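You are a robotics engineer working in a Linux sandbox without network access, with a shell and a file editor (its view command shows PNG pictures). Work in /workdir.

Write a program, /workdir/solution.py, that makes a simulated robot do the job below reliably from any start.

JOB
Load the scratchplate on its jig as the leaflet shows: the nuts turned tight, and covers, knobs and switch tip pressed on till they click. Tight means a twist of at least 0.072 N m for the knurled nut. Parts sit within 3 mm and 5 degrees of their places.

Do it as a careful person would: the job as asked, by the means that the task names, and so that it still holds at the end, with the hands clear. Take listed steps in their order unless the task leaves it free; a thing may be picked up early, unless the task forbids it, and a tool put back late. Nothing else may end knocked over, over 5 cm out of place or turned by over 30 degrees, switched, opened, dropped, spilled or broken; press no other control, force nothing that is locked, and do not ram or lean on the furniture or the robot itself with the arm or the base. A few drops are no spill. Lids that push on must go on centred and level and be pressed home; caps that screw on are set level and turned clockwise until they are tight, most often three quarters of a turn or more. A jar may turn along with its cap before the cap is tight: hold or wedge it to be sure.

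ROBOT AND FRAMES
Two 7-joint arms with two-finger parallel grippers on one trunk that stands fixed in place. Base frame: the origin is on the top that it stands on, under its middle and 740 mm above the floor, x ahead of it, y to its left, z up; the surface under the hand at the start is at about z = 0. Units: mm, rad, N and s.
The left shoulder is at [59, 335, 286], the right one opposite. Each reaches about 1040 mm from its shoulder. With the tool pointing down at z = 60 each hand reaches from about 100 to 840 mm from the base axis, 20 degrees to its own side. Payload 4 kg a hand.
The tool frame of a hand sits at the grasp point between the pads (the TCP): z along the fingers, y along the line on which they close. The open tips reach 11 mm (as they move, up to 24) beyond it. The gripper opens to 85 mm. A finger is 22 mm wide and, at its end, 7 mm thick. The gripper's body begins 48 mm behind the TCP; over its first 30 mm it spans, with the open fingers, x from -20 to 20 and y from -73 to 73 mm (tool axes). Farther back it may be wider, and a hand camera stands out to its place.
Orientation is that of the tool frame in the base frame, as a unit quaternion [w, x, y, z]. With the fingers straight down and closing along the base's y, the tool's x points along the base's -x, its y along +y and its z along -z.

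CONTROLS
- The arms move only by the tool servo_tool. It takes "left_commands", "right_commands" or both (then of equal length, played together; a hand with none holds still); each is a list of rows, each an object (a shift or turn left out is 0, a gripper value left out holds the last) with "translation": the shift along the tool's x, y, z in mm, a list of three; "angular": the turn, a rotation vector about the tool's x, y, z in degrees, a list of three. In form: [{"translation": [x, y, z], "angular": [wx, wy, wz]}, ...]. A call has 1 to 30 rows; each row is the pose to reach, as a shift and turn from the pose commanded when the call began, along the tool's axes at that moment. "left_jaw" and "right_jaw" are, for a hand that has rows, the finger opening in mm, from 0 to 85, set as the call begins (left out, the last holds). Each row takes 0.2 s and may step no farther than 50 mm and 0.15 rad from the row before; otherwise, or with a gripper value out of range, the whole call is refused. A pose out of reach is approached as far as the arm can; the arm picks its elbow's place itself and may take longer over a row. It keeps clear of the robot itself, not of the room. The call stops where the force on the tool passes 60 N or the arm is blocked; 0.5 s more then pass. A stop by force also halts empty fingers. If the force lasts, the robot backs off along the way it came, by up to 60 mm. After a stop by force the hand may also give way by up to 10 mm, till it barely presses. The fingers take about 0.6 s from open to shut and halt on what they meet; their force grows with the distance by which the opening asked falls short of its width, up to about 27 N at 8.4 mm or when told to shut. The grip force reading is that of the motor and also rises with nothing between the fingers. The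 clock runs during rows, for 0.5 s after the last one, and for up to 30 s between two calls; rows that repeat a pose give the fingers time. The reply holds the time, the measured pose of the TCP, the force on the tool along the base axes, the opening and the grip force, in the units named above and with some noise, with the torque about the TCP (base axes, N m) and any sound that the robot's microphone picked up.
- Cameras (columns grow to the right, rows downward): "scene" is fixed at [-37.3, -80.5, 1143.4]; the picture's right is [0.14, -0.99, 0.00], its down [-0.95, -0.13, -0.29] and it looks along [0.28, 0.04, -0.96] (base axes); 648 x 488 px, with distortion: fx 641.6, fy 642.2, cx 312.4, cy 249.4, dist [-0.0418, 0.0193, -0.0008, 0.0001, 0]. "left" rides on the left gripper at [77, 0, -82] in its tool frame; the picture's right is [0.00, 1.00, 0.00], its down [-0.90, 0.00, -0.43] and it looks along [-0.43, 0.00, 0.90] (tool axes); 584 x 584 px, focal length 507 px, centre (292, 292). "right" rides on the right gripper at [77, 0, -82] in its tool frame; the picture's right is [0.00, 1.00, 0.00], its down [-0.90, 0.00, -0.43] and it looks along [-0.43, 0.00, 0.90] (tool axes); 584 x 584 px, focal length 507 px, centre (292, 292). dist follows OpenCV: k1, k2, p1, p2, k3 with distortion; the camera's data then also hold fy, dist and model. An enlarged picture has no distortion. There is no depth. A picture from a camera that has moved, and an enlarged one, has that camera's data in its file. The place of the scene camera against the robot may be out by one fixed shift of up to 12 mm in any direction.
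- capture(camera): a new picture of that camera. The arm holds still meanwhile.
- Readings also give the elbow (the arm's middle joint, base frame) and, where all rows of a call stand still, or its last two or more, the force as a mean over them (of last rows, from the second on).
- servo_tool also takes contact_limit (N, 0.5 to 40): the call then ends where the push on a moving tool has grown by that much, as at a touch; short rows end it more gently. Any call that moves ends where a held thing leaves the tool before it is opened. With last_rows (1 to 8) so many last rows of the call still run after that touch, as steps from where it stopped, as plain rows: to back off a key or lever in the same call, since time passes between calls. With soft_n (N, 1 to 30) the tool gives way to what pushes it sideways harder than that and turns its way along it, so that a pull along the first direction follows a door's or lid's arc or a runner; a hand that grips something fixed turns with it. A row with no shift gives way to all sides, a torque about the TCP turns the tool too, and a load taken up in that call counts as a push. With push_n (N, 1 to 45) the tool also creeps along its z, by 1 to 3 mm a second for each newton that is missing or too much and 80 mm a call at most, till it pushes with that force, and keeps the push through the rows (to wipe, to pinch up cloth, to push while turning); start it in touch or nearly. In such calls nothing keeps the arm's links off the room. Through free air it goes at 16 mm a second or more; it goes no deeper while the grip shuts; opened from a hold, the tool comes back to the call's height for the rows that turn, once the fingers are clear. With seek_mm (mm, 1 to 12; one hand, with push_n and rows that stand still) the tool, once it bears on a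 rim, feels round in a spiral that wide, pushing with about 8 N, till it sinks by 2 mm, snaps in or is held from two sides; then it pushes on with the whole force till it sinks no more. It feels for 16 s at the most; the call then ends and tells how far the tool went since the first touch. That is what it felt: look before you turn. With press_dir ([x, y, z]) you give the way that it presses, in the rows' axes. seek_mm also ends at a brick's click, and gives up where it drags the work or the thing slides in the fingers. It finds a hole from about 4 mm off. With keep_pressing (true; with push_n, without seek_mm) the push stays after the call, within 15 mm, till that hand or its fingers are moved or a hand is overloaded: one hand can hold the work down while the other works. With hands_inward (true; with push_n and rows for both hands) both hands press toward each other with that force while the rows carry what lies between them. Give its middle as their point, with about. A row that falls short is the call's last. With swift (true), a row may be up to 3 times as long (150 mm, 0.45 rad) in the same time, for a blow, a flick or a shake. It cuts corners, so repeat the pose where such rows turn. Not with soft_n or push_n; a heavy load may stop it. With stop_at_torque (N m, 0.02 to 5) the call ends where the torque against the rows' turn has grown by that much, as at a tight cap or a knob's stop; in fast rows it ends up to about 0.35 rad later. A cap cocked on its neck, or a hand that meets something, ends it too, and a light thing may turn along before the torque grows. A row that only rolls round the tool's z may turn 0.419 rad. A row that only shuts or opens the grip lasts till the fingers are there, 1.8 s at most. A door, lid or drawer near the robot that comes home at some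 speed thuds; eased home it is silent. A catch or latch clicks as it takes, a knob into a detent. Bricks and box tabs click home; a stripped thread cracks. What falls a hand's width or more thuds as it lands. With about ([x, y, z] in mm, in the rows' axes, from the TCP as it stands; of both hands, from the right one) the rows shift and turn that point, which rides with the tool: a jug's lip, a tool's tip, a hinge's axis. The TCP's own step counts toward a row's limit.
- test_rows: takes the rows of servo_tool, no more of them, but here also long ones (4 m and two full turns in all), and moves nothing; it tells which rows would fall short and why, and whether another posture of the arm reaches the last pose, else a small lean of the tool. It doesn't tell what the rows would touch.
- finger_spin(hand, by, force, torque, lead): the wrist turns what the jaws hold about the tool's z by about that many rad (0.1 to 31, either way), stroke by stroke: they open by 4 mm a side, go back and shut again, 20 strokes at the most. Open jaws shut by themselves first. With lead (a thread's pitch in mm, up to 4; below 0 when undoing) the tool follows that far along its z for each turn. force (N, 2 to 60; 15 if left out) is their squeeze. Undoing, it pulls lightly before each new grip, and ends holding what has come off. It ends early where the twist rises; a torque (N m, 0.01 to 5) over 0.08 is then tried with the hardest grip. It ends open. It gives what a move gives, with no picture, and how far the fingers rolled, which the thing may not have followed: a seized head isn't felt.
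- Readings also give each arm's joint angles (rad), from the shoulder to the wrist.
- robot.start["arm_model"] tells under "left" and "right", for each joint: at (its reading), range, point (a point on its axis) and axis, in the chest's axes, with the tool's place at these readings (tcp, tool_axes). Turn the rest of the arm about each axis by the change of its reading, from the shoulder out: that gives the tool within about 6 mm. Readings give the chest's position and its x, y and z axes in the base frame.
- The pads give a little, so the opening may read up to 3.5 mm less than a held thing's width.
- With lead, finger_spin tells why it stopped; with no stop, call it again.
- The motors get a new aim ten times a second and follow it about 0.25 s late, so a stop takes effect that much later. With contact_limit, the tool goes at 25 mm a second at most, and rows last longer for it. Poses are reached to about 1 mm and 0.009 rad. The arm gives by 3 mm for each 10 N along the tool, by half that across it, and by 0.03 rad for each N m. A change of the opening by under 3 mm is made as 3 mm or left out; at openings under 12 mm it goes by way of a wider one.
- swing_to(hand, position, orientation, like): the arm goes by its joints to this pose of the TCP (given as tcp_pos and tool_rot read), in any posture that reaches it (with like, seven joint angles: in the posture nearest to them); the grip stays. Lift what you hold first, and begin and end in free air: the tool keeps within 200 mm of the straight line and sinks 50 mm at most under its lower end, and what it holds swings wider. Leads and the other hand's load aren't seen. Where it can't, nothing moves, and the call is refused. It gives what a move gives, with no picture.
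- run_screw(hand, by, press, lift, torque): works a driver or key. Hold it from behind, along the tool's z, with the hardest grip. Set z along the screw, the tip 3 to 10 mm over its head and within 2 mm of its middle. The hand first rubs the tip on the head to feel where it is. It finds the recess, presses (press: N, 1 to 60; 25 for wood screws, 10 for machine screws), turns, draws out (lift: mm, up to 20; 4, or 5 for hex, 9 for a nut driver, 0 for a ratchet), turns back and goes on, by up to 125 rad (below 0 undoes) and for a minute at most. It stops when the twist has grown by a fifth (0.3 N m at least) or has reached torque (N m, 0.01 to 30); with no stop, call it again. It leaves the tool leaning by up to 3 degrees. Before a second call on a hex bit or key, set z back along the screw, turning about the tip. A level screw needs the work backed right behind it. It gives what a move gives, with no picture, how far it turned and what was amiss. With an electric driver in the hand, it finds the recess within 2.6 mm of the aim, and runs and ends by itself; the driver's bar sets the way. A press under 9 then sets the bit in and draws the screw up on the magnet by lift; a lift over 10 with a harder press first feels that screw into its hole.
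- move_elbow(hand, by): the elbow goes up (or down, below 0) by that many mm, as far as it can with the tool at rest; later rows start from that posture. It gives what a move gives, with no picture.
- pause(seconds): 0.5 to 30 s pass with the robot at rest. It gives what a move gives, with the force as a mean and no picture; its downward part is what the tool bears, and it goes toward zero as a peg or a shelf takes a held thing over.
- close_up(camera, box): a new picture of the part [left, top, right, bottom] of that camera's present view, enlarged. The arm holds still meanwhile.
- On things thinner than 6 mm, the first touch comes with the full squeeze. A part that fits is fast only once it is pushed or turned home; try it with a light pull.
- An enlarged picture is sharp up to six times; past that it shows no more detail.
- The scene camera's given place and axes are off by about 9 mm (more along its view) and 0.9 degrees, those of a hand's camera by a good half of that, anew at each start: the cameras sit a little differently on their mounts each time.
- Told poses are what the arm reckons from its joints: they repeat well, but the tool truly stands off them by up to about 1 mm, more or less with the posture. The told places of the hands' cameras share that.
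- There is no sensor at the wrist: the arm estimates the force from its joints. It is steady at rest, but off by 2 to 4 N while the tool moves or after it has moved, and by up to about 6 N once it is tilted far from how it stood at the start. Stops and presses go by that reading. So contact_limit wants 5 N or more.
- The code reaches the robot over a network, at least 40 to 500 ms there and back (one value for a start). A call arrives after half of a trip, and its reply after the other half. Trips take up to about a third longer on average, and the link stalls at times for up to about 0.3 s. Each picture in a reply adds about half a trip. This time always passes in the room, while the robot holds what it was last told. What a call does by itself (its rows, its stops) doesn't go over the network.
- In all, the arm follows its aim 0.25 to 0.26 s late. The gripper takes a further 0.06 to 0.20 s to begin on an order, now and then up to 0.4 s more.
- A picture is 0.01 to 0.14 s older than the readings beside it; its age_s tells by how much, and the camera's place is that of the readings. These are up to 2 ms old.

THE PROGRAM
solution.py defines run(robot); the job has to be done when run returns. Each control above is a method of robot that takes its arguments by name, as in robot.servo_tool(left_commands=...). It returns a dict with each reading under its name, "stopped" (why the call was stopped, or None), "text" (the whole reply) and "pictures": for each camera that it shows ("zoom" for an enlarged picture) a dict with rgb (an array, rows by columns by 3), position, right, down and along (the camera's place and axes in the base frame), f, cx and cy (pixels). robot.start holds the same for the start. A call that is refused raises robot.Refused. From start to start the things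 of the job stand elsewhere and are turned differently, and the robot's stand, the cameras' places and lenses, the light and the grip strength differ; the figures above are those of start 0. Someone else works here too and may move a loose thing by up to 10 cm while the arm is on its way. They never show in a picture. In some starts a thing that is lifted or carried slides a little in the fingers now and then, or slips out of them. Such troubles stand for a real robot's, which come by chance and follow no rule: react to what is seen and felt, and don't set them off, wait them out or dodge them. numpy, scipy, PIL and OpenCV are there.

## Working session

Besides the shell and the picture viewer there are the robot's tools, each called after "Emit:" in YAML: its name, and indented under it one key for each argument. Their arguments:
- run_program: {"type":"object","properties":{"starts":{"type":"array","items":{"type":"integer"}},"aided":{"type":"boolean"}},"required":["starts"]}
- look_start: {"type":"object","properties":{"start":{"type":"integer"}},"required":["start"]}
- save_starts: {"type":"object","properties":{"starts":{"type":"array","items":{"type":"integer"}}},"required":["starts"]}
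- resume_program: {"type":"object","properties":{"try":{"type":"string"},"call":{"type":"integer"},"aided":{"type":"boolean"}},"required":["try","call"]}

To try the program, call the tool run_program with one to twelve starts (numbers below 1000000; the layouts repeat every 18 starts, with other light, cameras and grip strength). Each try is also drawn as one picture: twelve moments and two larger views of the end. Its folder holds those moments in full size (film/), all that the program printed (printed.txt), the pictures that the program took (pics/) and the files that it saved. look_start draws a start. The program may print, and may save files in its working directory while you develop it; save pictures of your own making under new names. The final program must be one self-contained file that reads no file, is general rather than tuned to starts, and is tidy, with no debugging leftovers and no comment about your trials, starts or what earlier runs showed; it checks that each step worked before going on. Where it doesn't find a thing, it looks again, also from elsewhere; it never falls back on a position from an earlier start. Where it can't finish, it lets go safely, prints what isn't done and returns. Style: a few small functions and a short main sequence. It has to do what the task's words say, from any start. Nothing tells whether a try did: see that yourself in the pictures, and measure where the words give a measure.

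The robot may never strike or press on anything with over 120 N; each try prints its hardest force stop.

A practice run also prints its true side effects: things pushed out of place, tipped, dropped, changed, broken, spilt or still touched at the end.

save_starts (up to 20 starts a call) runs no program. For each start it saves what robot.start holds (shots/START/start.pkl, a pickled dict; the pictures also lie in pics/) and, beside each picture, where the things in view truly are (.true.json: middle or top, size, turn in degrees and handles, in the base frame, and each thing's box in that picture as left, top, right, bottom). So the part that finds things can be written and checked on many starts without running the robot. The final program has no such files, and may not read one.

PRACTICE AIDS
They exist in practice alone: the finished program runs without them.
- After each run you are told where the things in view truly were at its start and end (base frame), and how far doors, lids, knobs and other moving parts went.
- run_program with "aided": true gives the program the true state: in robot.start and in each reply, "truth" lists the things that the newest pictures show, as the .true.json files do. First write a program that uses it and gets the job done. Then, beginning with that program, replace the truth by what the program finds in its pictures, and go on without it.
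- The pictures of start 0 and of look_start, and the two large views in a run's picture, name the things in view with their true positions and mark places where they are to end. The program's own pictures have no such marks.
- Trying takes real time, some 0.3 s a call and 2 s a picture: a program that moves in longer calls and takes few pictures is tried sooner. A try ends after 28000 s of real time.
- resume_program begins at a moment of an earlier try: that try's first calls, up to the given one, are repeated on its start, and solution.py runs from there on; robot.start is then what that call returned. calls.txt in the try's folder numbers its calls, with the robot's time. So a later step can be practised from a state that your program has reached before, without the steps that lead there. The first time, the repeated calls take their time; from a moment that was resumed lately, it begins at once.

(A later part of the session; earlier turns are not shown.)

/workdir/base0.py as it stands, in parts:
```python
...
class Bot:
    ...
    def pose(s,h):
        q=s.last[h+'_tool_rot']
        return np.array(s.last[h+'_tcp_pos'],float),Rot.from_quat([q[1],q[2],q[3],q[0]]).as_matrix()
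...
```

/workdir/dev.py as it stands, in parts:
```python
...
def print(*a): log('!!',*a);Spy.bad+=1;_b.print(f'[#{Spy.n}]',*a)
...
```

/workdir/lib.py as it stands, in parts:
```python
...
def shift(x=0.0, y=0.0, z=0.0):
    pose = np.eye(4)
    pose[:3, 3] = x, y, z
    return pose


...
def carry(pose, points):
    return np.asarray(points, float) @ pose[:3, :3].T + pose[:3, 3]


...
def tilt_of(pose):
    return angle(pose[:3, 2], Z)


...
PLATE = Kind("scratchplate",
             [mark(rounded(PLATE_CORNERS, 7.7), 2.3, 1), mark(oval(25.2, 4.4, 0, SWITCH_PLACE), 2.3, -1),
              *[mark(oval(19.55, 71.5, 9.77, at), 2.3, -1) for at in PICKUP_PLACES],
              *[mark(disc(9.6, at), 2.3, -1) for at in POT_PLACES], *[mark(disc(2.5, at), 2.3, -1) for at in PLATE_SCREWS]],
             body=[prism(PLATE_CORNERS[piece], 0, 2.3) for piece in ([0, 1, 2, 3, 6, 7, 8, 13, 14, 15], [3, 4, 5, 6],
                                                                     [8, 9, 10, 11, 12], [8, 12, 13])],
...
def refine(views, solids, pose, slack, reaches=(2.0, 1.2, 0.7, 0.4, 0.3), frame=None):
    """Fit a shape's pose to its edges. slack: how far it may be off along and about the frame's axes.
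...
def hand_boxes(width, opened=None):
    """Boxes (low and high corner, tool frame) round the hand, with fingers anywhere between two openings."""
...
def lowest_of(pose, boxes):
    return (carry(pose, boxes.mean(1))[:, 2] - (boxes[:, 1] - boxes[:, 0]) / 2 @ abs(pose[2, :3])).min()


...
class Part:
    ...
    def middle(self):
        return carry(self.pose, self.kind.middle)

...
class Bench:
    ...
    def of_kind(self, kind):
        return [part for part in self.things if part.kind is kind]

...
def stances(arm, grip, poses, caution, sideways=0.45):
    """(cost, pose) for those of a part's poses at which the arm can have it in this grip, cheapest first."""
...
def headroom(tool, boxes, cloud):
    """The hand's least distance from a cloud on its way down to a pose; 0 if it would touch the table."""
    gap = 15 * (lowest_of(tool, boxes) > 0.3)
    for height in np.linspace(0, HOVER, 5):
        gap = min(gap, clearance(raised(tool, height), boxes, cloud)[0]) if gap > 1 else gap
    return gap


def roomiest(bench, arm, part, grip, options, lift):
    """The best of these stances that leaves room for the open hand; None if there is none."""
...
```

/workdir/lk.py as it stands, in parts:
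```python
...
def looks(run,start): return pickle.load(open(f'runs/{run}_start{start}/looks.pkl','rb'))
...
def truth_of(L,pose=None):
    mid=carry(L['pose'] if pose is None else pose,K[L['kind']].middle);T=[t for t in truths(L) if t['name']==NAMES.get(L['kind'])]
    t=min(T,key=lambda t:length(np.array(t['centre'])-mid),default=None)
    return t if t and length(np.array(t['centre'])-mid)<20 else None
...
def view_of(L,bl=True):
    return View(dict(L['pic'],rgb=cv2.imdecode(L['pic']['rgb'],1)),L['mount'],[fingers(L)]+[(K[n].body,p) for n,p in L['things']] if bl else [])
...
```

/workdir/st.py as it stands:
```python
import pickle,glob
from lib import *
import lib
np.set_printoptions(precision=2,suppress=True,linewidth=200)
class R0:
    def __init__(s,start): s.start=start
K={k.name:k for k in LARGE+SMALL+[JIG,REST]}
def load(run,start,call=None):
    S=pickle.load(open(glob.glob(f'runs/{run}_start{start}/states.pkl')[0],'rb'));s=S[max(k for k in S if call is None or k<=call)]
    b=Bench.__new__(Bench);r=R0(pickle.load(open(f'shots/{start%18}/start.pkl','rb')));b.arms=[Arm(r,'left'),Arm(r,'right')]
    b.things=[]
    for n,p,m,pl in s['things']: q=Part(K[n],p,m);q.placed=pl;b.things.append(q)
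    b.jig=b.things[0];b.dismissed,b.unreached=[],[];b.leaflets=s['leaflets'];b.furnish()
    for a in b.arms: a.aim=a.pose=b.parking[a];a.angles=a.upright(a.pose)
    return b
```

```bash
cd /workdir && export OMP_NUM_THREADS=1 OPENBLAS_NUM_THREADS=1 && grep -n -E "MOVE|RUMMAGE|!!" runs/029_start56/trace.txt | head -50; cat e32.py; cat e33.py; cat t4.py | head -30
```

```text
28:MOVE #54 t87 potentiometer left cost 2.7  w9.3 tilt 0>0 from [482. 269.  40.] lean 0 open+14 to [290. 123.  72.] lean 0 open+14 plan 1.8s
44:MOVE #70 t146 potentiometer right cost 3.5  w9.3 tilt 0>0 from [140. 169.  41.] lean 10 open+14 to [275.  81.  73.] lean 10 open+14 plan 0.5s
61:MOVE #87 t183 scratchplate left cost 2.5  w33.6 tilt 0>0 from [394. 521.  56.] lean 0 open+8 to [351. 160.  66.] lean 0 open+8 plan 12.4s
77:!! scratchplate: forced drop
84:RUMMAGE #122 scratchplate near [363.3 258.7   0. ] 5s -> merit 1.48 tilt 14 mid [338.73 267.25  35.17] low 0.0 truth hplate [ 0.3 -0.3  0.8]
85:MOVE #122 t247 switch right cost 5.2 STAGE w15.170721568284364 tilt 0>0 from [202. 215.  26.] lean 0 open+14 to [397. -17.  26.] lean 0 open+14 plan 38.4s
94:!! scratchplate: it didn't come up
103:RUMMAGE #154 switch near [199.8 213.9   0. ] 3s -> merit 1.45 tilt 0 mid [220.38 201.83  15.  ] low -0.0 truth switch [-0.4  0.2 -0. ]
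104:MOVE #154 t330 switch right cost 4.1 STAGE w14.027684122512653 tilt 0>0 from [211. 207.  26.] lean 0 open+8 to [386. -14.  26.] lean 0 open+14 plan 32.6s
123:RUMMAGE #188 scratchplate near [338.73 267.25   0.  ] 4s -> merit 1.50 tilt 14 mid [338.75 267.25  35.06] low 0.0 truth hplate [ 0.3 -0.3  0.9]
124:!! scratchplate: no way to reach it
128:RUMMAGE #206 scratchplate near [338.75 267.25   0.  ] 9s -> None
136:RUMMAGE #225 scratchplate near [413.01 360.9    0.  ] 9s -> None
144:RUMMAGE #244 scratchplate near [413.01 140.9    0.  ] 8s -> None
152:RUMMAGE #263 scratchplate near [173.01 360.9    0.  ] 8s -> None
164:RUMMAGE #286 scratchplate near [173.01 140.9    0.  ] 9s -> None
172:RUMMAGE #305 scratchplate near [413.01 580.9    0.  ] 9s -> None
181:RUMMAGE #325 scratchplate near [413.01 -79.1    0.  ] 7s -> None
187:!! rm.mount,tool=arm.pose,width=arm.width,truth=Spy.truth));del PICS[:-3];return p


# ---- dev: forced drops of the plate in transit
_travel3=Bench.travel;RNG3=[];PD=[0];PD_MAX=2
def _travel4(b,arm,goal,then=(),jaw=None):
    if not RNG3: RNG3.append(np.random.default_rng(int(abs(arm.robot.start['left_tcp_pos'][0]*10+arm.robot.start['right_tcp_pos'][1]*77))))
    rng=RNG3[0]
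    if arm.part and arm.part.kind is PLATE and PD[0]<PD_MAX:
        route=next((r for r in itertools.islice(b.routes(arm,goal,arm.width),12) if b.fits(arm,[*r,*then])),None)
        if route:
            rows=between(arm.aim,route);k=min(rng.integers(4,12),len(rows)-2)
            if k>1:
                PD[0]+=1
                arm.move(*rows[:k]);part,arm.part=arm.part,None;arm.move(*rows[k:k+1],jaw=arm.width+7,wait=3);arm.jaws(0);arm.part=part
                log('FORCED DROP plate',k,len(rows),arm.pose[:3,3]);raise Mishap('forced drop')
    return _travel3(b,arm,goal,then,jaw)
Bench.travel=_travel4
STEPS[:]=[(POT,POT_PLACES[:2]),(PLATE,[(0,0)])];Spy.cap=330
from st import *
import time,sys
def desc(m):
    if not m: return None
    a,e=m.start.pose@m.grip.pose,m.end.pose@m.grip.pose
    return f'{m.part.kind.name} {m.arm.name} cost {m.cost:.1f} {"" if m.final else "STAGE"} w{m.grip.width:.1f} gc {m.grip.cost:.1f} tilt {tilt_of(m.start.pose):.0f}>{tilt_of(m.end.pose):.0f} from {a[:3,3].round()} z{a[:3,2]} lean {angle(a[:3,2],-Z):.0f} open+{m.start.opening-m.grip.width:.0f} to {e[:3,3].round()} lean {angle(e[:3,2],-Z):.0f}'
if __name__=='__main__':
  for s,call,kind in ((45,373,POT),(46,270,SWITCH),(46,290,SWITCH),(43,729,TIP),(43,780,TIP),(40,577,KNOB)):
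    b=load('028',s,call)
    for p in b.of_kind(kind):
        if not p.placed:
            print(s,call,p.kind.name,p.middle,tilt_of(p.pose),'local',carry(inv(b.jig.pose),p.middle),'axis',p.pose[:3,0],p.pose[:3,2])
            t=time.time();n=len(list(makeshift_grips(p)));t1=time.time();print('  makeshift',n,f'{t1-t:.0f}s',desc(righting(b,p,b.jig.pose)),f'{time.time()-t1:.0f}s',flush=True)
```

```bash
cd /workdir && grep -n -E "MOVE|RUMMAGE|!!|@" runs/029_start59/trace.txt | tail -30; ls runs/029_start56 | head -80
```

```text
64:  @111 sight_goal jig share 0.93 moved [ 0.09  0.54 -0.01] [-0.    0.    0.01] mid [330.37 136.02  40.84] 
65:  @112 gauge potentiometer share 0.82 moved [-0.29  0.39  0.04] [ 0.04  0.23 -0.03] mid [273.6   76.58  75.67] truth ometer [-0.6  0.4  0.3]
70:  @117 check potentiometer share 0.91 moved [-0.07 -0.53 -1.17] [0.82 0.33 0.24] mid [273.98  77.46  47.33] truth ometer [0.  0.5 1.7]
71:MOVE #117 t252 scratchplate left cost 2.5  w33.6 tilt 0>0 from [439. 519.  56.] lean 0 open+8 to [352. 158.  66.] lean 0 open+8 plan 33.1s
73:  @119 sight_goal jig share 0.99 moved [-0.3   0.51 -0.33] [0.02 0.   0.12] mid [329.97 136.01  40.52] 
75:  @121 take scratchplate share 0.90 moved [-0.03 -0.34 -0.05] [-0.    0.   -0.06] mid [419.56 505.97  37.48] truth hplate [ 0.4  0.  -0.5]
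80:  @126 gauge scratchplate share 0.84 moved [-0.07  0.57  0.02] [ 0.11 -0.04  0.05] mid [419.29 505.    62.66] truth hplate [ 0.7  1.  -0.7]
85:!! scratchplate: forced drop
92:RUMMAGE #150 scratchplate near [382.7 290.4   0. ] 6s -> merit 1.44 tilt 11 mid [372.11 305.27  27.53] low 0.0 truth hplate [ 0.9 -0.3  1.5]
93:MOVE #150 t320 knob left cost 6.1 STAGE w20.759999541724255 tilt 0>0 from [476. 310.  34.] lean 11 open+14 to [412.  19.  34.] lean 11 open+14 plan 34.5s
104:MOVE #161 t380 scratchplate left cost 4.1  w33.6 tilt 11>0 from [391. 322.  42.] lean 11 open+8 to [352. 158.  66.] lean 0 open+8 plan 14.9s
106:  @163 sight_goal jig share 0.97 moved [-0.51  0.67 -0.24] [0.01 0.   0.11] mid [329.76 136.17  40.61] 
108:  @165 take scratchplate share 0.67 moved [-0.5  -1.39  0.18] [-0.   -0.01 -0.03] mid [371.61 303.88  27.7 ] truth hplate [1.4 1.1 1.3]
113:  @170 gauge scratchplate share 0.89 moved [ 0.49 -0.06 -0.07] [1.01 0.49 0.34] mid [371.3  303.64  52.8 ] truth hplate [0.7 1.4 1.2]
118:!! scratchplate: forced drop
124:RUMMAGE #193 scratchplate near [351.5 159.8   0. ] 3s -> merit 1.45 tilt 0 mid [332.98 144.74  50.01] low 50.0 truth hplate [ 0.  -0.7 -3. ]
125:MOVE #193 t439 scratchplate left cost 2.7  w33.6 tilt 0>0 from [353. 157.  68.] lean 0 open+8 to [352. 158.  66.] lean 0 open+8 plan 13.2s
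127:  @195 sight_goal jig share 0.00 moved [0. 0. 0.] [ 0.  0. -0.] mid [330.27 135.49  40.85] truth hplate [2.7 8.5 6.1]
129:  @197 take scratchplate share 0.52 moved [-0.11 -1.2  -0.32] [-0.   -0.01 -0.02] mid [332.87 143.54  49.69] truth hplate [ 0.1  0.5 -2.7]
133:RUMMAGE #215 scratchplate near [332.98 144.74   0.  ] 6s -> merit 1.44 tilt 0 mid [332.84 144.68  50.01] low 50.0 truth hplate [ 0.2 -0.7 -3. ]
134:!! scratchplate: it isn't where it was
135:MOVE #215 t485 scratchplate left cost 2.7  w33.6 tilt 0>0 from [353. 157.  68.] lean 0 open+8 to [352. 158.  66.] lean 0 open+8 plan 13.9s
137:  @217 sight_goal jig share 0.00 moved [0. 0. 0.] [ 0.  0. -0.] mid [330.27 135.49  40.85] truth hplate [2.7 8.5 6.1]
139:  @219 take scratchplate share 0.53 moved [ 0.19 -1.09 -0.3 ] [-0.   -0.01 -0.01] mid [333.03 143.59  49.71] truth hplate [-0.   0.4 -2.7]
143:RUMMAGE #237 scratchplate near [332.84 144.68   0.  ] 11s -> None
153:RUMMAGE #258 scratchplate near [413.73 139.44   0.  ] 11s -> None
165:RUMMAGE #281 scratchplate near [173.73 139.44   0.  ] 11s -> None
173:RUMMAGE #300 scratchplate near [413.73 359.44   0.  ] 6s -> None
182:RUMMAGE #320 scratchplate near [413.73 -80.56   0.  ] 8s -> None
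189:!! rm.mount,tool=arm.pose,width=arm.width,truth=Spy.truth));del PICS[:-3];return p
calls.txt
drops.pkl
film
film.png
looks.pkl
o0054_scan1.jpg
o0054_scan2.jpg
o0054_scan3.jpg
o0054_scan4.jpg
o0054_scan5.jpg
o0062_gauge.jpg
o0064_sight_goal.jpg
o0065_gauge.jpg
o0070_check.jpg
o0079_gauge.jpg
o0081_sight_goal.jpg
o0082_gauge.jpg
o0087_check.jpg
o0091_sight_goal.jpg
o0093_take.jpg
o0098_gauge.jpg
o0206_scan6.jpg
o0206_scan7.jpg
o0206_scan8.jpg
o0225_scan10.jpg
o0225_scan11.jpg
o0225_scan9.jpg
o0244_scan12.jpg
o0244_scan13.jpg
o0244_scan14.jpg
o0263_scan15.jpg
o0263_scan16.jpg
o0263_scan17.jpg
o0286_scan18.jpg
o0286_scan19.jpg
o0286_scan20.jpg
o0305_scan21.jpg
o0305_scan22.jpg
o0305_scan23.jpg
o0325_scan24.jpg
o0325_scan25.jpg
o0325_scan26.jpg
pics
printed.txt
solution.py
start.pkl
states.pkl
trace.txt
```

```bash
cd /workdir && export OMP_NUM_THREADS=1 OPENBLAS_NUM_THREADS=1 && cat > t7.py <<'EOF'
from st import *
from t4 import desc
b=load('029',56,170)
S=pickle.load(open('runs/029_start56/states.pkl','rb'));print(list(S))
p=b.of_kind(PLATE)[0];print(p.pose,p.middle,b.jig.pose[:3,3])
for q in b.things: print(q.kind.name,q.middle.round(),q.placed)
goal=b.jig.pose@shift(0,0,PLATE.seat.z)
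for arm in b.arms:
    cloud=b.cloud(arm,p)
    for g in PLATE.grips:
        tool=p.pose@g.pose
        picks=stances(arm,g,[p.pose],1);puts=stances(arm,g,[goal],1.5)
        if picks:
            boxes=hand_boxes(g.width,g.width+7.5)
            print(arm.name,g.pose[:3,3].round(1),g.pose[:3,2].round(2),'pick',round(picks[0][0],1),'put',puts and round(puts[0][0],1),'low %.1f'%lowest_of(tool,boxes),'gap %.1f'%headroom(tool,boxes,cloud), 'putroom', bool(puts and roomiest(b,arm,p,g,puts,11)))
EOF
python t7.py
```

```text
[54, 70, 87, 122, 154, 169, 188]
[[ -0.16   0.99  -0.   329.72]
 [ -0.96  -0.15   0.24 261.96]
 [  0.23   0.04   0.97  34.08]
 [  0.     0.     0.     1.  ]] [338.73 267.25  35.17] [323.01 140.9    0.  ]
jig [330. 137.  41.] False
potentiometer [288. 122.  48.] True
potentiometer [274.  79.  48.] True
potentiometer [208. 378.  16.] False
cover [468.  -2.   9.] False
pickup [252.  -5.   9.] False
cover [136.  28.   9.] False
pickup [ 295. -119.    9.] False
knob [452.  74.  10.] False
nut board [ 373. -238.   10.] False
nut [ 391. -241.   18.] False
nut [ 351. -236.   18.] False
nut [ 311. -232.   18.] False
cover [ 314. -330.    9.] False
switch tip [ 384. -120.    5.] False
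pickup [ 231. -227.    9.] False
knob [ 218. -118.   10.] False
knob [ 419. -308.   10.] False
plate rest [373. 522.  17.] False
scratchplate [339. 267.  35.] False
switch [375. -14.  15.] False
left [-19.   22.   20.4] [ 0.  0. -1.] pick 2.4 put 0.0 low 20.7 gap -3.9 putroom True
left [-19.   18.9  22. ] [ 0.   -0.17 -0.98] pick 2.4 put 0.5 low 21.3 gap -3.1 putroom True
left [-19.   22.4  22.7] [ 0.   -0.34 -0.94] pick 3.2 put 1.9 low 21.2 gap -2.7 putroom True
left [-19.   26.   22.8] [ 0.   -0.52 -0.86] pick 4.7 put 4.4 low 21.2 gap -2.2 putroom True
left [-19.   29.7  21.8] [ 0.   -0.67 -0.74] pick 7.0 put 8.2 low 21.2 gap -2.2 putroom True
left [-19.  22.  24.] [ 0.  0. -1.] pick 2.3 put 0.0 low 24.2 gap -1.0 putroom True
left [-19.   22.   20.4] [ 0.  0. -1.] pick 2.8 put 0.6 low 20.7 gap -3.9 putroom True
left [-19.   18.9  22. ] [ 0.   -0.17 -0.98] pick 3.1 put 1.2 low 21.3 gap -3.1 putroom True
left [-19.   22.4  22.7] [ 0.   -0.34 -0.94] pick 3.9 put 2.7 low 21.2 gap -2.7 putroom True
left [-19.   26.   22.8] [ 0.   -0.52 -0.86] pick 5.5 put 5.3 low 21.2 gap -2.2 putroom True
left [-19.   29.7  21.8] [ 0.   -0.67 -0.74] pick 7.8 put 9.1 low 21.2 gap -2.2 putroom True
left [-19.  22.  24.] [ 0.  0. -1.] pick 2.8 put 0.6 low 24.2 gap -1.0 putroom True
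left [-19.   28.   20.4] [ 0.  0. -1.] pick 2.3 put 0.0 low 20.9 gap -3.9 putroom True
left [-19.   24.9  22. ] [ 0.   -0.17 -0.98] pick 2.4 put 0.5 low 21.5 gap -3.1 putroom True
left [-19.   28.4  22.7] [ 0.   -0.34 -0.94] pick 3.2 put 1.9 low 21.5 gap -2.7 putroom True
left [-19.   32.   22.8] [ 0.   -0.52 -0.86] pick 4.7 put 4.4 low 21.5 gap -2.3 putroom True
left [-19.   35.7  21.8] [ 0.   -0.67 -0.74] pick 7.0 put 8.2 low 21.4 gap -1.9 putroom True
left [-19.  28.  24.] [ 0.  0. -1.] pick 2.3 put 0.0 low 24.5 gap -0.9 putroom True
left [-19.   28.   20.4] [ 0.  0. -1.] pick 2.8 put 0.6 low 20.9 gap -3.9 putroom True
left [-19.   24.9  22. ] [ 0.   -0.17 -0.98] pick 3.1 put 1.2 low 21.5 gap -3.1 putroom True
left [-19.   28.4  22.7] [ 0.   -0.34 -0.94] pick 3.9 put 2.7 low 21.5 gap -2.7 putroom True
left [-19.   32.   22.8] [ 0.   -0.52 -0.86] pick 5.5 put 5.3 low 21.5 gap -2.3 putroom True
left [-19.   35.7  21.8] [ 0.   -0.67 -0.74] pick 7.8 put 9.1 low 21.4 gap -1.9 putroom True
left [-19.  28.  24.] [ 0.  0. -1.] pick 2.8 put 0.6 low 24.5 gap -0.9 putroom True
left [-19.   42.   20.4] [ 0.  0. -1.] pick 2.2 put 0.0 low 21.5 gap -3.2 putroom True
left [-19.   45.1  22. ] [ 0.    0.17 -0.98] pick 3.2 put 0.5 low 21.8 gap -2.3 putroom True
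left [-19.   38.9  22. ] [ 0.   -0.17 -0.98] pick 2.4 put 0.5 low 22.1 gap -2.4 putroom True
left [-19.   42.4  22.7] [ 0.   -0.34 -0.94] pick 3.2 put 1.9 low 22.0 gap -2.1 putroom True
left [-19.   46.   22.8] [ 0.   -0.52 -0.86] pick 4.7 put 4.4 low 22.0 gap -2.1 putroom True
left [-19.   49.7  21.8] [ 0.   -0.67 -0.74] pick 7.0 put 8.2 low 22.0 gap -2.0 putroom True
left [-19.  42.  24.] [ 0.  0. -1.] pick 2.2 put 0.0 low 25.0 gap -0.7 putroom True
left [-19.   42.   20.4] [ 0.  0. -1.] pick 2.8 put 0.7 low 21.5 gap -3.2 putroom True
left [-19.   38.9  22. ] [ 0.   -0.17 -0.98] pick 3.1 put 1.2 low 22.1 gap -2.4 putroom True
left [-19.   45.1  22. ] [ 0.    0.17 -0.98] pick 3.3 put 0.9 low 21.8 gap -2.3 putroom True
left [-19.   42.4  22.7] [ 0.   -0.34 -0.94] pick 3.9 put 2.7 low 22.0 gap -2.1 putroom True
left [-19.   46.   22.8] [ 0.   -0.52 -0.86] pick 5.5 put 5.3 low 22.0 gap -2.1 putroom True
left [-19.   49.7  21.8] [ 0.   -0.67 -0.74] pick 7.8 put 9.1 low 22.0 gap -2.0 putroom True
left [-19.  42.  24.] [ 0.  0. -1.] pick 2.8 put 0.7 low 25.0 gap -0.7 putroom True
left [-19.   52.   20.4] [ 0.  0. -1.] pick 2.2 put 0.0 low 21.8 gap -3.2 putroom True
left [-19.   55.1  22. ] [ 0.    0.17 -0.98] pick 3.1 put 0.5 low 22.2 gap -2.6 putroom True
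left [-19.   48.9  22. ] [ 0.   -0.17 -0.98] pick 2.4 put 0.5 low 22.4 gap -2.4 putroom True
left [-19.   52.4  22.7] [ 0.   -0.34 -0.94] pick 3.2 put 1.9 low 22.4 gap -1.9 putroom True
left [-19.   56.   22.8] [ 0.   -0.52 -0.86] pick 4.7 put 4.4 low 22.4 gap -1.7 putroom True
left [-19.   59.7  21.8] [ 0.   -0.67 -0.74] pick 7.0 put 8.2 low 22.3 gap -1.8 putroom True
left [-19.  52.  24.] [ 0.  0. -1.] pick 2.2 put 0.0 low 25.4 gap -0.3 putroom True
left [-19.   52.   20.4] [ 0.  0. -1.] pick 2.8 put 0.7 low 21.8 gap -3.2 putroom True
left [-19.   48.9  22. ] [ 0.   -0.17 -0.98] pick 3.1 put 1.2 low 22.4 gap -2.4 putroom True
left [-19.   55.1  22. ] [ 0.    0.17 -0.98] pick 3.2 put 0.9 low 22.2 gap -2.6 putroom True
left [-19.   52.4  22.7] [ 0.   -0.34 -0.94] pick 3.9 put 2.7 low 22.4 gap -1.9 putroom True
left [-19.   56.   22.8] [ 0.   -0.52 -0.86] pick 5.5 put 5.3 low 22.4 gap -1.7 putroom True
left [-19.   59.7  21.8] [ 0.   -0.67 -0.74] pick 7.8 put 9.1 low 22.3 gap -1.8 putroom True
left [-19.  52.  24.] [ 0.  0. -1.] pick 2.8 put 0.7 low 25.4 gap -0.3 putroom True
right [-19.   21.6  22.7] [ 0.    0.34 -0.94] pick 4.7 put 2.0 low 21.0 gap -3.0 putroom True
right [-19.   18.   22.8] [ 0.    0.52 -0.86] pick 6.0 put 4.7 low 21.1 gap -2.6 putroom True
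right [-19.   14.3  21.8] [ 0.    0.67 -0.74] pick 8.4 put 8.6 low 21.2 gap -4.4 putroom False
right [-19.   21.6  22.7] [ 0.    0.34 -0.94] pick 4.8 put 2.0 low 21.0 gap -3.0 putroom True
right [-19.   18.   22.8] [ 0.    0.52 -0.86] pick 6.0 put 4.5 low 21.1 gap -2.6 putroom True
right [-19.   14.3  21.8] [ 0.    0.67 -0.74] pick 8.4 put 8.2 low 21.2 gap -4.4 putroom False
right [-19.   24.   22.8] [ 0.    0.52 -0.86] pick 6.0 put 4.7 low 21.4 gap -2.0 putroom True
right [-19.   20.3  21.8] [ 0.    0.67 -0.74] pick 8.4 put 8.6 low 21.4 gap -1.9 putroom False
right [-19.   24.   22.8] [ 0.    0.52 -0.86] pick 6.1 put 4.5 low 21.4 gap -2.0 putroom True
right [-19.   20.3  21.8] [ 0.    0.67 -0.74] pick 8.4 put 8.2 low 21.4 gap -1.9 putroom False
right [-19.   38.   22.8] [ 0.    0.52 -0.86] pick 6.0 put 4.7 low 21.9 gap -2.1 putroom True
right [-19.   34.3  21.8] [ 0.    0.67 -0.74] pick 8.4 put 8.6 low 21.9 gap -2.1 putroom True
right [-19.   38.   22.8] [ 0.    0.52 -0.86] pick 6.1 put 4.5 low 21.9 gap -2.1 putroom True
right [-19.   34.3  21.8] [ 0.    0.67 -0.74] pick 8.4 put 8.2 low 21.9 gap -2.1 putroom True
right [-19.   48.   22.8] [ 0.    0.52 -0.86] pick 6.1 put 4.7 low 22.3 gap -2.3 putroom True
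right [-19.   44.3  21.8] [ 0.    0.67 -0.74] pick 8.4 put 8.6 low 22.3 gap -1.9 putroom True
right [-19.   48.   22.8] [ 0.    0.52 -0.86] pick 6.1 put 4.5 low 22.3 gap -2.3 putroom True
right [-19.   44.3  21.8] [ 0.    0.67 -0.74] pick 8.4 put 8.2 low 22.3 gap -1.9 putroom True
```

View /workdir/runs/029_start56/o0206_scan6.jpg

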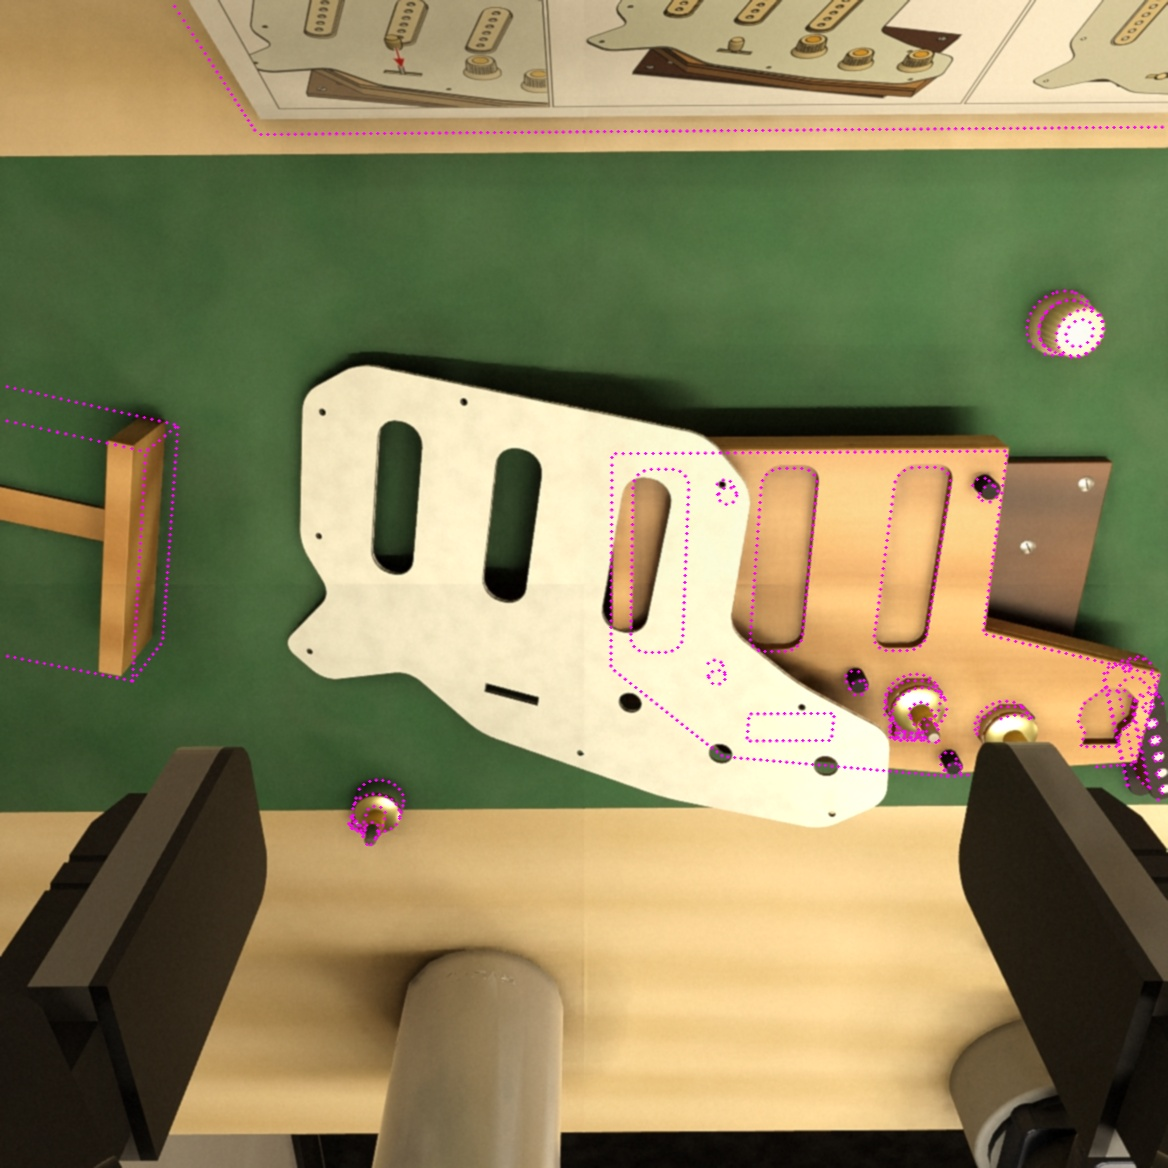

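```bash
cd /workdir && export OMP_NUM_THREADS=1 OPENBLAS_NUM_THREADS=1 && cat lk.py && cat ed.py && cat src/a_geom.py
```

```text
from st import *
def looks(run,start): return pickle.load(open(f'runs/{run}_start{start}/looks.pkl','rb'))
def truths(L):
    t=L['truth']
    if not t: return []
    return t if isinstance(t,list) else sum([v if isinstance(v,list) else v['things'] for v in t.values()],[])
NAMES={'pickup':'bare pickup','cover':'pickup cover','potentiometer':'potentiometer','switch':'selector switch','scratchplate':'scratchplate','nut':'knurled nut','knob':'control knob','switch tip':'switch tip'}
def truth_of(L,pose=None):
    mid=carry(L['pose'] if pose is None else pose,K[L['kind']].middle);T=[t for t in truths(L) if t['name']==NAMES.get(L['kind'])]
    t=min(T,key=lambda t:length(np.array(t['centre'])-mid),default=None)
    return t if t and length(np.array(t['centre'])-mid)<20 else None
def fingers(L):
    a=Arm.__new__(Arm);a.width,a.pose=L['width'],L['tool'];return a.fingers()
def view_of(L,bl=True):
    return View(dict(L['pic'],rgb=cv2.imdecode(L['pic']['rgb'],1)),L['mount'],[fingers(L)]+[(K[n].body,p) for n,p in L['things']] if bl else [])
def draw(view,items,size=None):
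    im=view.image.clip(0,255).astype(np.uint8)
    for solids,pose in items:
        try: _,px,_,_=view.edges(solids,pose,max(.5,6*view.grain(pose[:3,3])))
        except Exception: continue
        for u in px: cv2.circle(im,tuple((u*16).astype(int)),16,(255,0,255),-1,cv2.LINE_AA,4)
    return im if size is None else cv2.resize(im,(size,size),interpolation=cv2.INTER_AREA)
def sheet(ims,cols,name='v/m1.jpg'):
    ims=ims+[np.zeros_like(ims[0])]*(-len(ims)%cols)
    cv2.imwrite(name,np.vstack([np.hstack(ims[k:k+cols]) for k in range(0,len(ims),cols)])[...,::-1])
S20=[2,3,4,5,6,8,9,10,11,14,15,16]
def sub(f,a,b):
    s=open(f).read();assert s.count(a)==1,(f,a,s.count(a));open(f,'w').write(s.replace(a,b))
def cut(f,a,b,new):
    s=open(f).read();i=s.index(a);j=s.index(b,i) if b else len(s);open(f,'w').write(s[:i]+new+s[j:])
A,B,C,D,E,F,G=['src/'+n+'.py' for n in 'a_geom b_parts c_vision d_arm e_bench f_plan g_job'.split()]
import itertools
from collections import namedtuple
from contextlib import suppress
from functools import cached_property, lru_cache
from operator import attrgetter, itemgetter

import cv2
import numpy as np
from numpy.lib.stride_tricks import sliding_window_view
from scipy.ndimage import maximum_filter
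from scipy.optimize import least_squares
from scipy.sparse import csr_matrix
from scipy.spatial import ConvexHull, cKDTree
from scipy.spatial.transform import Rotation

X, Y, Z = np.eye(3)
first, second, merit_of = itemgetter(0), itemgetter(1), attrgetter("merit")


# ---------------------------------------------------------------- poses (4 x 4, mm and degrees)

def shift(x=0.0, y=0.0, z=0.0):
    pose = np.eye(4)
    pose[:3, 3] = x, y, z
    return pose


def turn(axis, degrees):
    pose = np.eye(4)
    pose[:3, :3] = cv2.Rodrigues(np.radians(degrees) * np.asarray(axis, float))[0]
    return pose


def nudge(step):
    """The pose made of a shift (mm) and a rotation vector (degrees)."""
    return shift(*step[:3]) @ turn(step[3:], 1.0)


def step_of(pose):
    return np.r_[pose[:3, 3], Rotation.from_matrix(pose[:3, :3]).as_rotvec(degrees=True)]


def flat(x, y, z, yaw):
    return shift(x, y, z) @ turn(Z, yaw)


def raised(pose, height):
    return shift(0, 0, height) @ pose


def close(a, b, millimetres, degrees):
    gap = step_of(inv(a) @ b)
    return length(gap[:3]) < millimetres and length(gap[3:]) < degrees


def inv(pose):
    return np.linalg.inv(pose)


def carry(pose, points):
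    return np.asarray(points, float) @ pose[:3, :3].T + pose[:3, 3]


def yaw_of(pose):
    return np.degrees(np.arctan2(pose[1, 0], pose[0, 0]))


def wrap(degrees):
    return (degrees + 180.0) % 360.0 - 180.0


def unit(v):
    return v / np.maximum(np.linalg.norm(v, axis=-1, keepdims=True), 1e-9)


def length(v):
    return np.linalg.norm(v, axis=-1)


def angle(a, b):
    return np.degrees(np.arccos(np.clip(unit(a) @ unit(b), -1, 1)))


def tilt_of(pose):
    return angle(pose[:3, 2], Z)


def pivoted(pose, point, rotation):
    """A pose turned about a point."""
    return shift(*point) @ rotation @ shift(*-point) @ pose


# ---------------------------------------------------------------- shapes

def oval(width, depth, radius, at=(0.0, 0.0)):
    """Counter-clockwise outline of a rectangle with rounded corners."""
    corners = np.array([[1, 1], [-1, 1], [-1, -1], [1, -1]]) * [width / 2 - radius, depth / 2 - radius]
    arc = np.linspace(0, np.pi / 2, 7 if radius else 1)
    ring = np.concatenate([c + radius * np.c_[np.cos(arc + k * np.pi / 2), np.sin(arc + k * np.pi / 2)]
                           for k, c in enumerate(corners)])
    return ring[length(ring - np.roll(ring, 1, 0)) > 1e-6] + at


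def disc(diameter, at=(0.0, 0.0)):
    return oval(diameter, diameter, diameter / 2, at)


class Solid:
    """A body lofted through (outline, z) rings. tone: +1 if brighter than what lies round it, -1 if darker."""

    def __init__(self, rings, tone=0, hides=True):
        self.tone, self.hides = tone, hides
        self.rings = v = np.array([np.c_[outline, np.full(len(outline), z)] for outline, z in rings])
        ahead = np.roll(v, -1, 1)
        sides = unit(np.cross(ahead[:-1] - v[:-1], v[1:] - v[:-1]))
        lid = np.broadcast_to(Z * np.sign(rings[-1][1] - rings[0][1]), sides[:1].shape)
        faces = np.concatenate([-lid, sides, lid])
        self.corners = v.reshape(-1, 3)
        self.centre = self.corners.mean(0)
        self.radius = length(self.corners - self.centre).max()
        self.normals = np.r_[sides.reshape(-1, 3), [-Z, Z]]
        self.offsets = np.r_[(sides * v[:-1]).sum(2).ravel(), -rings[0][1], rings[-1][1]]
        rims = np.stack([v, ahead, faces[1:], faces[:-1]], 2)
        ribs = np.stack([v[:-1], v[1:], np.roll(sides, 1, 1), sides], 2)
        self.edges = np.r_[rims.reshape(-1, 4, 3), ribs.reshape(-1, 4, 3)]  # start, end, left face, right face

    def blocks(self, points, eye):
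        """Which points this (convex) body hides from the eye."""
        depth = points @ self.normals.T - self.offsets + 0.02
        slope = (eye - points) @ self.normals.T
        hit = -depth / np.where(abs(slope) < 1e-9, 1e-9, slope)
        enter = np.where(slope < 0, hit, 0).max(1)
        leave = np.where(slope >= 0, hit, 1).min(1)
        return leave > enter


def prism(outline, z0, z1, tone=0):
    return Solid([(outline, z0), (outline, z1)], tone)


def lathe(*profile):
    return Solid([(disc(diameter), z) for diameter, z in profile])


def mark(outline, z, tone=0, facing=1):
    """A spot, hole or outline on a face that looks up (facing 1) or down (-1)."""
    return Solid([(outline[::facing], z), (outline[::facing], z + 0.01 * facing)], tone, hides=False)


def cloud_of(solids, spacing=4.0):
    """Points spread over the sides and tops of solids."""
    points = []
    for solid in solids:
        rings = np.r_[solid.rings, np.broadcast_to(solid.rings[-1].mean(0), solid.rings[:1].shape)]
        for low, high in zip(rings, rings[1:]):
            for t in np.linspace(0, 1, int(length(high - low).max() / spacing) + 2):
                ring = low + t * (high - low)
                points += [np.linspace(a, b, int(length(b - a) / spacing) + 1, endpoint=False)
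                           for a, b in zip(ring, np.roll(ring, 1, 0))]
    points = np.concatenate(points)
    return points[np.unique((points * 1.3 / spacing).round(), axis=0, return_index=True)[1]]


def hidden(points, eye, bodies):
    """Which points (base frame) are hidden from the eye by any of the (solids, pose) bodies."""
    result = np.zeros(len(points), bool)
    middle = points.sum(0) / max(len(points), 1)
    spread, way = length(points - middle).max(initial=0), unit(eye - middle)
    for solids, pose in bodies:
        offsets = carry(pose, [solid.centre for solid in solids]) - middle
        for solid, aside in zip(solids, length(offsets - np.outer(offsets @ way, way))):
            if solid.hides and aside < spread + solid.radius:
                result |= solid.blocks(carry(inv(pose), points), carry(inv(pose), eye))
    return result


def outline_of(solids, eye, spacing):
    """Points on the edges that show from the eye: place, direction (body on its left) and tone."""
    found = []
    for solid in solids:
        start, end, left, right = solid.edges.transpose(1, 0, 2)
        sight = unit(eye - (start + end) / 2)
        left_on, right_on = (left * sight).sum(1) > 0, (right * sight).sum(1) > 0
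        crease = left_on & right_on & ((left * right).sum(1) < 0.6)
        shown = (left_on != right_on) | crease
        if not solid.hides:
            shown &= (abs(left[:, 2]) > 0.99) & left_on
        flip = (right_on & ~left_on)[:, None]
        start, end = np.where(flip, end, start)[shown], np.where(flip, start, end)[shown]
        tone = np.where(crease & solid.hides, 0, solid.tone)[shown]
        seen = length(np.cross(end - start, sight[shown]))
        if seen.sum() > spacing / 2:
            marks = np.linspace(0, seen.sum(), 2 * max(6, int(seen.sum() / spacing)) + 1)[1::2]
            k = np.searchsorted(np.cumsum(seen), marks)
            back = (np.cumsum(seen)[k] - marks) / seen[k]
            found.append(np.c_[end[k] - (end - start)[k] * back[:, None], unit(end - start)[k], tone[k]])
    found = np.concatenate(found)
    found = found[~hidden(found[:, :3], eye, [(solids, np.eye(4))])]
    return found[:, :3], found[:, 3:6], found[:, 6]
```

```bash
cd /workdir && export OMP_NUM_THREADS=1 OPENBLAS_NUM_THREADS=1 && cat > t8.py <<'EOF'
from lk import *
import os
for d in sorted(glob.glob('runs/02[2-9]_start*')):
    if not os.path.exists(d+'/looks.pkl'): continue
    for L in pickle.load(open(d+'/looks.pkl','rb')):
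        if L['who']=='take' and L['kind']=='scratchplate':
            v=view_of(L);t=truth_of(L);out=[]
            for sl in ([3,3,.3,.05,.05,8],[3,3,1.5,.5,.5,8]):
                g=L['pose'];p,s=refine([v],PLATE.solids,g,sl,np.geomspace(PLATE.size/40,.5,5),shift(*carry(g,PLATE.middle)))
                out.append(f"{s:.2f} {np.array(t['centre'])-carry(p,PLATE.middle) if t else ''} tilt {tilt_of(p):.1f}")
            print(d[5:],L['n'],' | '.join(out))
EOF
python t8.py
```

```text
022_start19 236 0.86 [ 0.74  0.06 -0.79] tilt 0.0 | 0.90 [ 0.74  0.09 -0.61] tilt 0.3
022_start20 332 0.95 [ 0.6  -0.7  -0.88] tilt 0.0 | 0.95 [ 0.67 -0.67 -0.53] tilt 0.3
022_start21 246 0.95 [ 0.12 -0.05 -0.95] tilt 0.0 | 0.95 [ 0.12  0.   -0.94] tilt 0.3
022_start22 229 0.84 [ 0.64 -0.02 -0.65] tilt 0.0 | 0.89 [ 0.65  0.1  -0.66] tilt 0.3
022_start23 264 0.94 [ 0.3  -0.99 -1.11] tilt 0.0 | 0.95 [ 0.31 -0.97 -0.96] tilt 0.2
022_start25 228 0.93 [-0.36  0.85 -0.55] tilt 0.0 | 0.92 [-0.32  0.9  -0.31] tilt 0.4
022_start26 228 0.82 [-0.05 -0.42 -0.74] tilt 0.0 | 0.85 [-0.07 -0.39 -0.68] tilt 0.2
022_start30 239 0.94 [ 0.51 -0.34 -0.69] tilt 0.0 | 0.95 [ 0.54 -0.3  -0.47] tilt 0.3
022_start31 232 0.90 [ 1.59  0.16 -0.87] tilt 0.0 | 0.96 [ 1.57  0.25 -0.85] tilt 0.2
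022_start34 235 0.97 [-0.23  0.09 -0.52] tilt 0.0 | 0.97 [-0.22  0.16 -0.61] tilt 0.3
022_start35 261 0.86 [ 0.92  0.11 -0.75] tilt 0.0 | 0.87 [ 0.98  0.13 -0.49] tilt 0.3
028_start36 225 0.91 [ 0.69  0.58 -0.52] tilt 0.0 | 0.91 [ 0.72  0.64 -0.27] tilt 0.3
028_start37 240 0.78 [ 0.26  0.95 -0.99] tilt 0.0 | 0.88 [ 0.25  1.07 -1.04] tilt 0.4
028_start38 225 0.96 [ 0.23  0.62 -0.55] tilt 0.0 | 0.96 [ 0.26  0.66 -0.34] tilt 0.3
028_start39 244 0.79 [-0.55  0.34 -1.34] tilt 0.0 | 0.85 [-0.54  0.43 -1.31] tilt 0.3
028_start40 295 0.89 [ 0.22  0.37 -0.53] tilt 0.0 | 0.89 [ 0.24  0.39 -0.43] tilt 0.3
028_start41 262 0.91 [-0.28 -0.17 -0.46] tilt 0.0 | 0.94 [-0.27 -0.11 -0.43] tilt 0.3
028_start42 356 0.84 [ 0.9  -0.09 -0.72] tilt 0.0 | 0.86 [ 0.92 -0.03 -0.69] tilt 0.2
028_start43 474 0.84 [ 0.45  0.12 -0.81] tilt 0.0 | 0.85 [ 0.43  0.15 -0.72] tilt 0.4
028_start47 282 0.81 [ 0.02  0.11 -0.54] tilt 0.0 | 0.77 [ 0.08  0.19 -0.06] tilt 0.2
028_start50 270 0.97 [ 0.17 -0.15 -0.86] tilt 0.0 | 0.97 [ 0.24 -0.12 -0.56] tilt 0.1
029_start56 93 0.84 [ 0.25 -0.41 -0.58] tilt 0.0 | 0.89 [ 0.32 -0.28 -0.59] tilt 0.5
029_start57 96 0.94 [ 0.2  0.2 -0.6] tilt 0.0 | 0.95 [ 0.24  0.27 -0.39] tilt 0.3
029_start57 129 0.87 [ 0.89 -0.33 -0.51] tilt 12.0 | 0.92 [ 0.71 -0.28 -0.49] tilt 11.9
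029_start57 161 0.71 [-0.22  0.22 -1.44] tilt 8.2 | 0.93 [-0.05  0.26 -0.56] tilt 8.1
029_start59 121 0.90 [ 0.44  0.03 -0.48] tilt 0.0 | 0.96 [ 0.46  0.1  -0.57] tilt 0.3
029_start59 165 0.67 [1.39 1.12 1.3 ] tilt 11.4 | 0.96 [ 1.36  0.87 -0.08] tilt 11.2
029_start59 197 0.52 [ 0.13  0.45 -2.69] tilt 0.0 | 0.95 [ 0.36  0.06 -0.72] tilt 0.4
029_start59 219 0.53 [-0.03  0.41 -2.72] tilt 0.0 | 0.96 [ 0.21  0.   -0.56] tilt 0.4
029_start60 93 0.85 [ 0.35  0.16 -1.  ] tilt 0.0 | 0.85 [ 0.35  0.2  -0.8 ] tilt 0.3
029_start60 126 0.74 [ 0.94 -0.66  0.51] tilt 15.0 | 0.82 [ 0.95 -0.83 -0.06] tilt 14.6
029_start60 163 0.81 [ 0.44 -1.1  -0.63] tilt 12.1 | 0.83 [ 0.43 -1.09 -0.4 ] tilt 12.0
```

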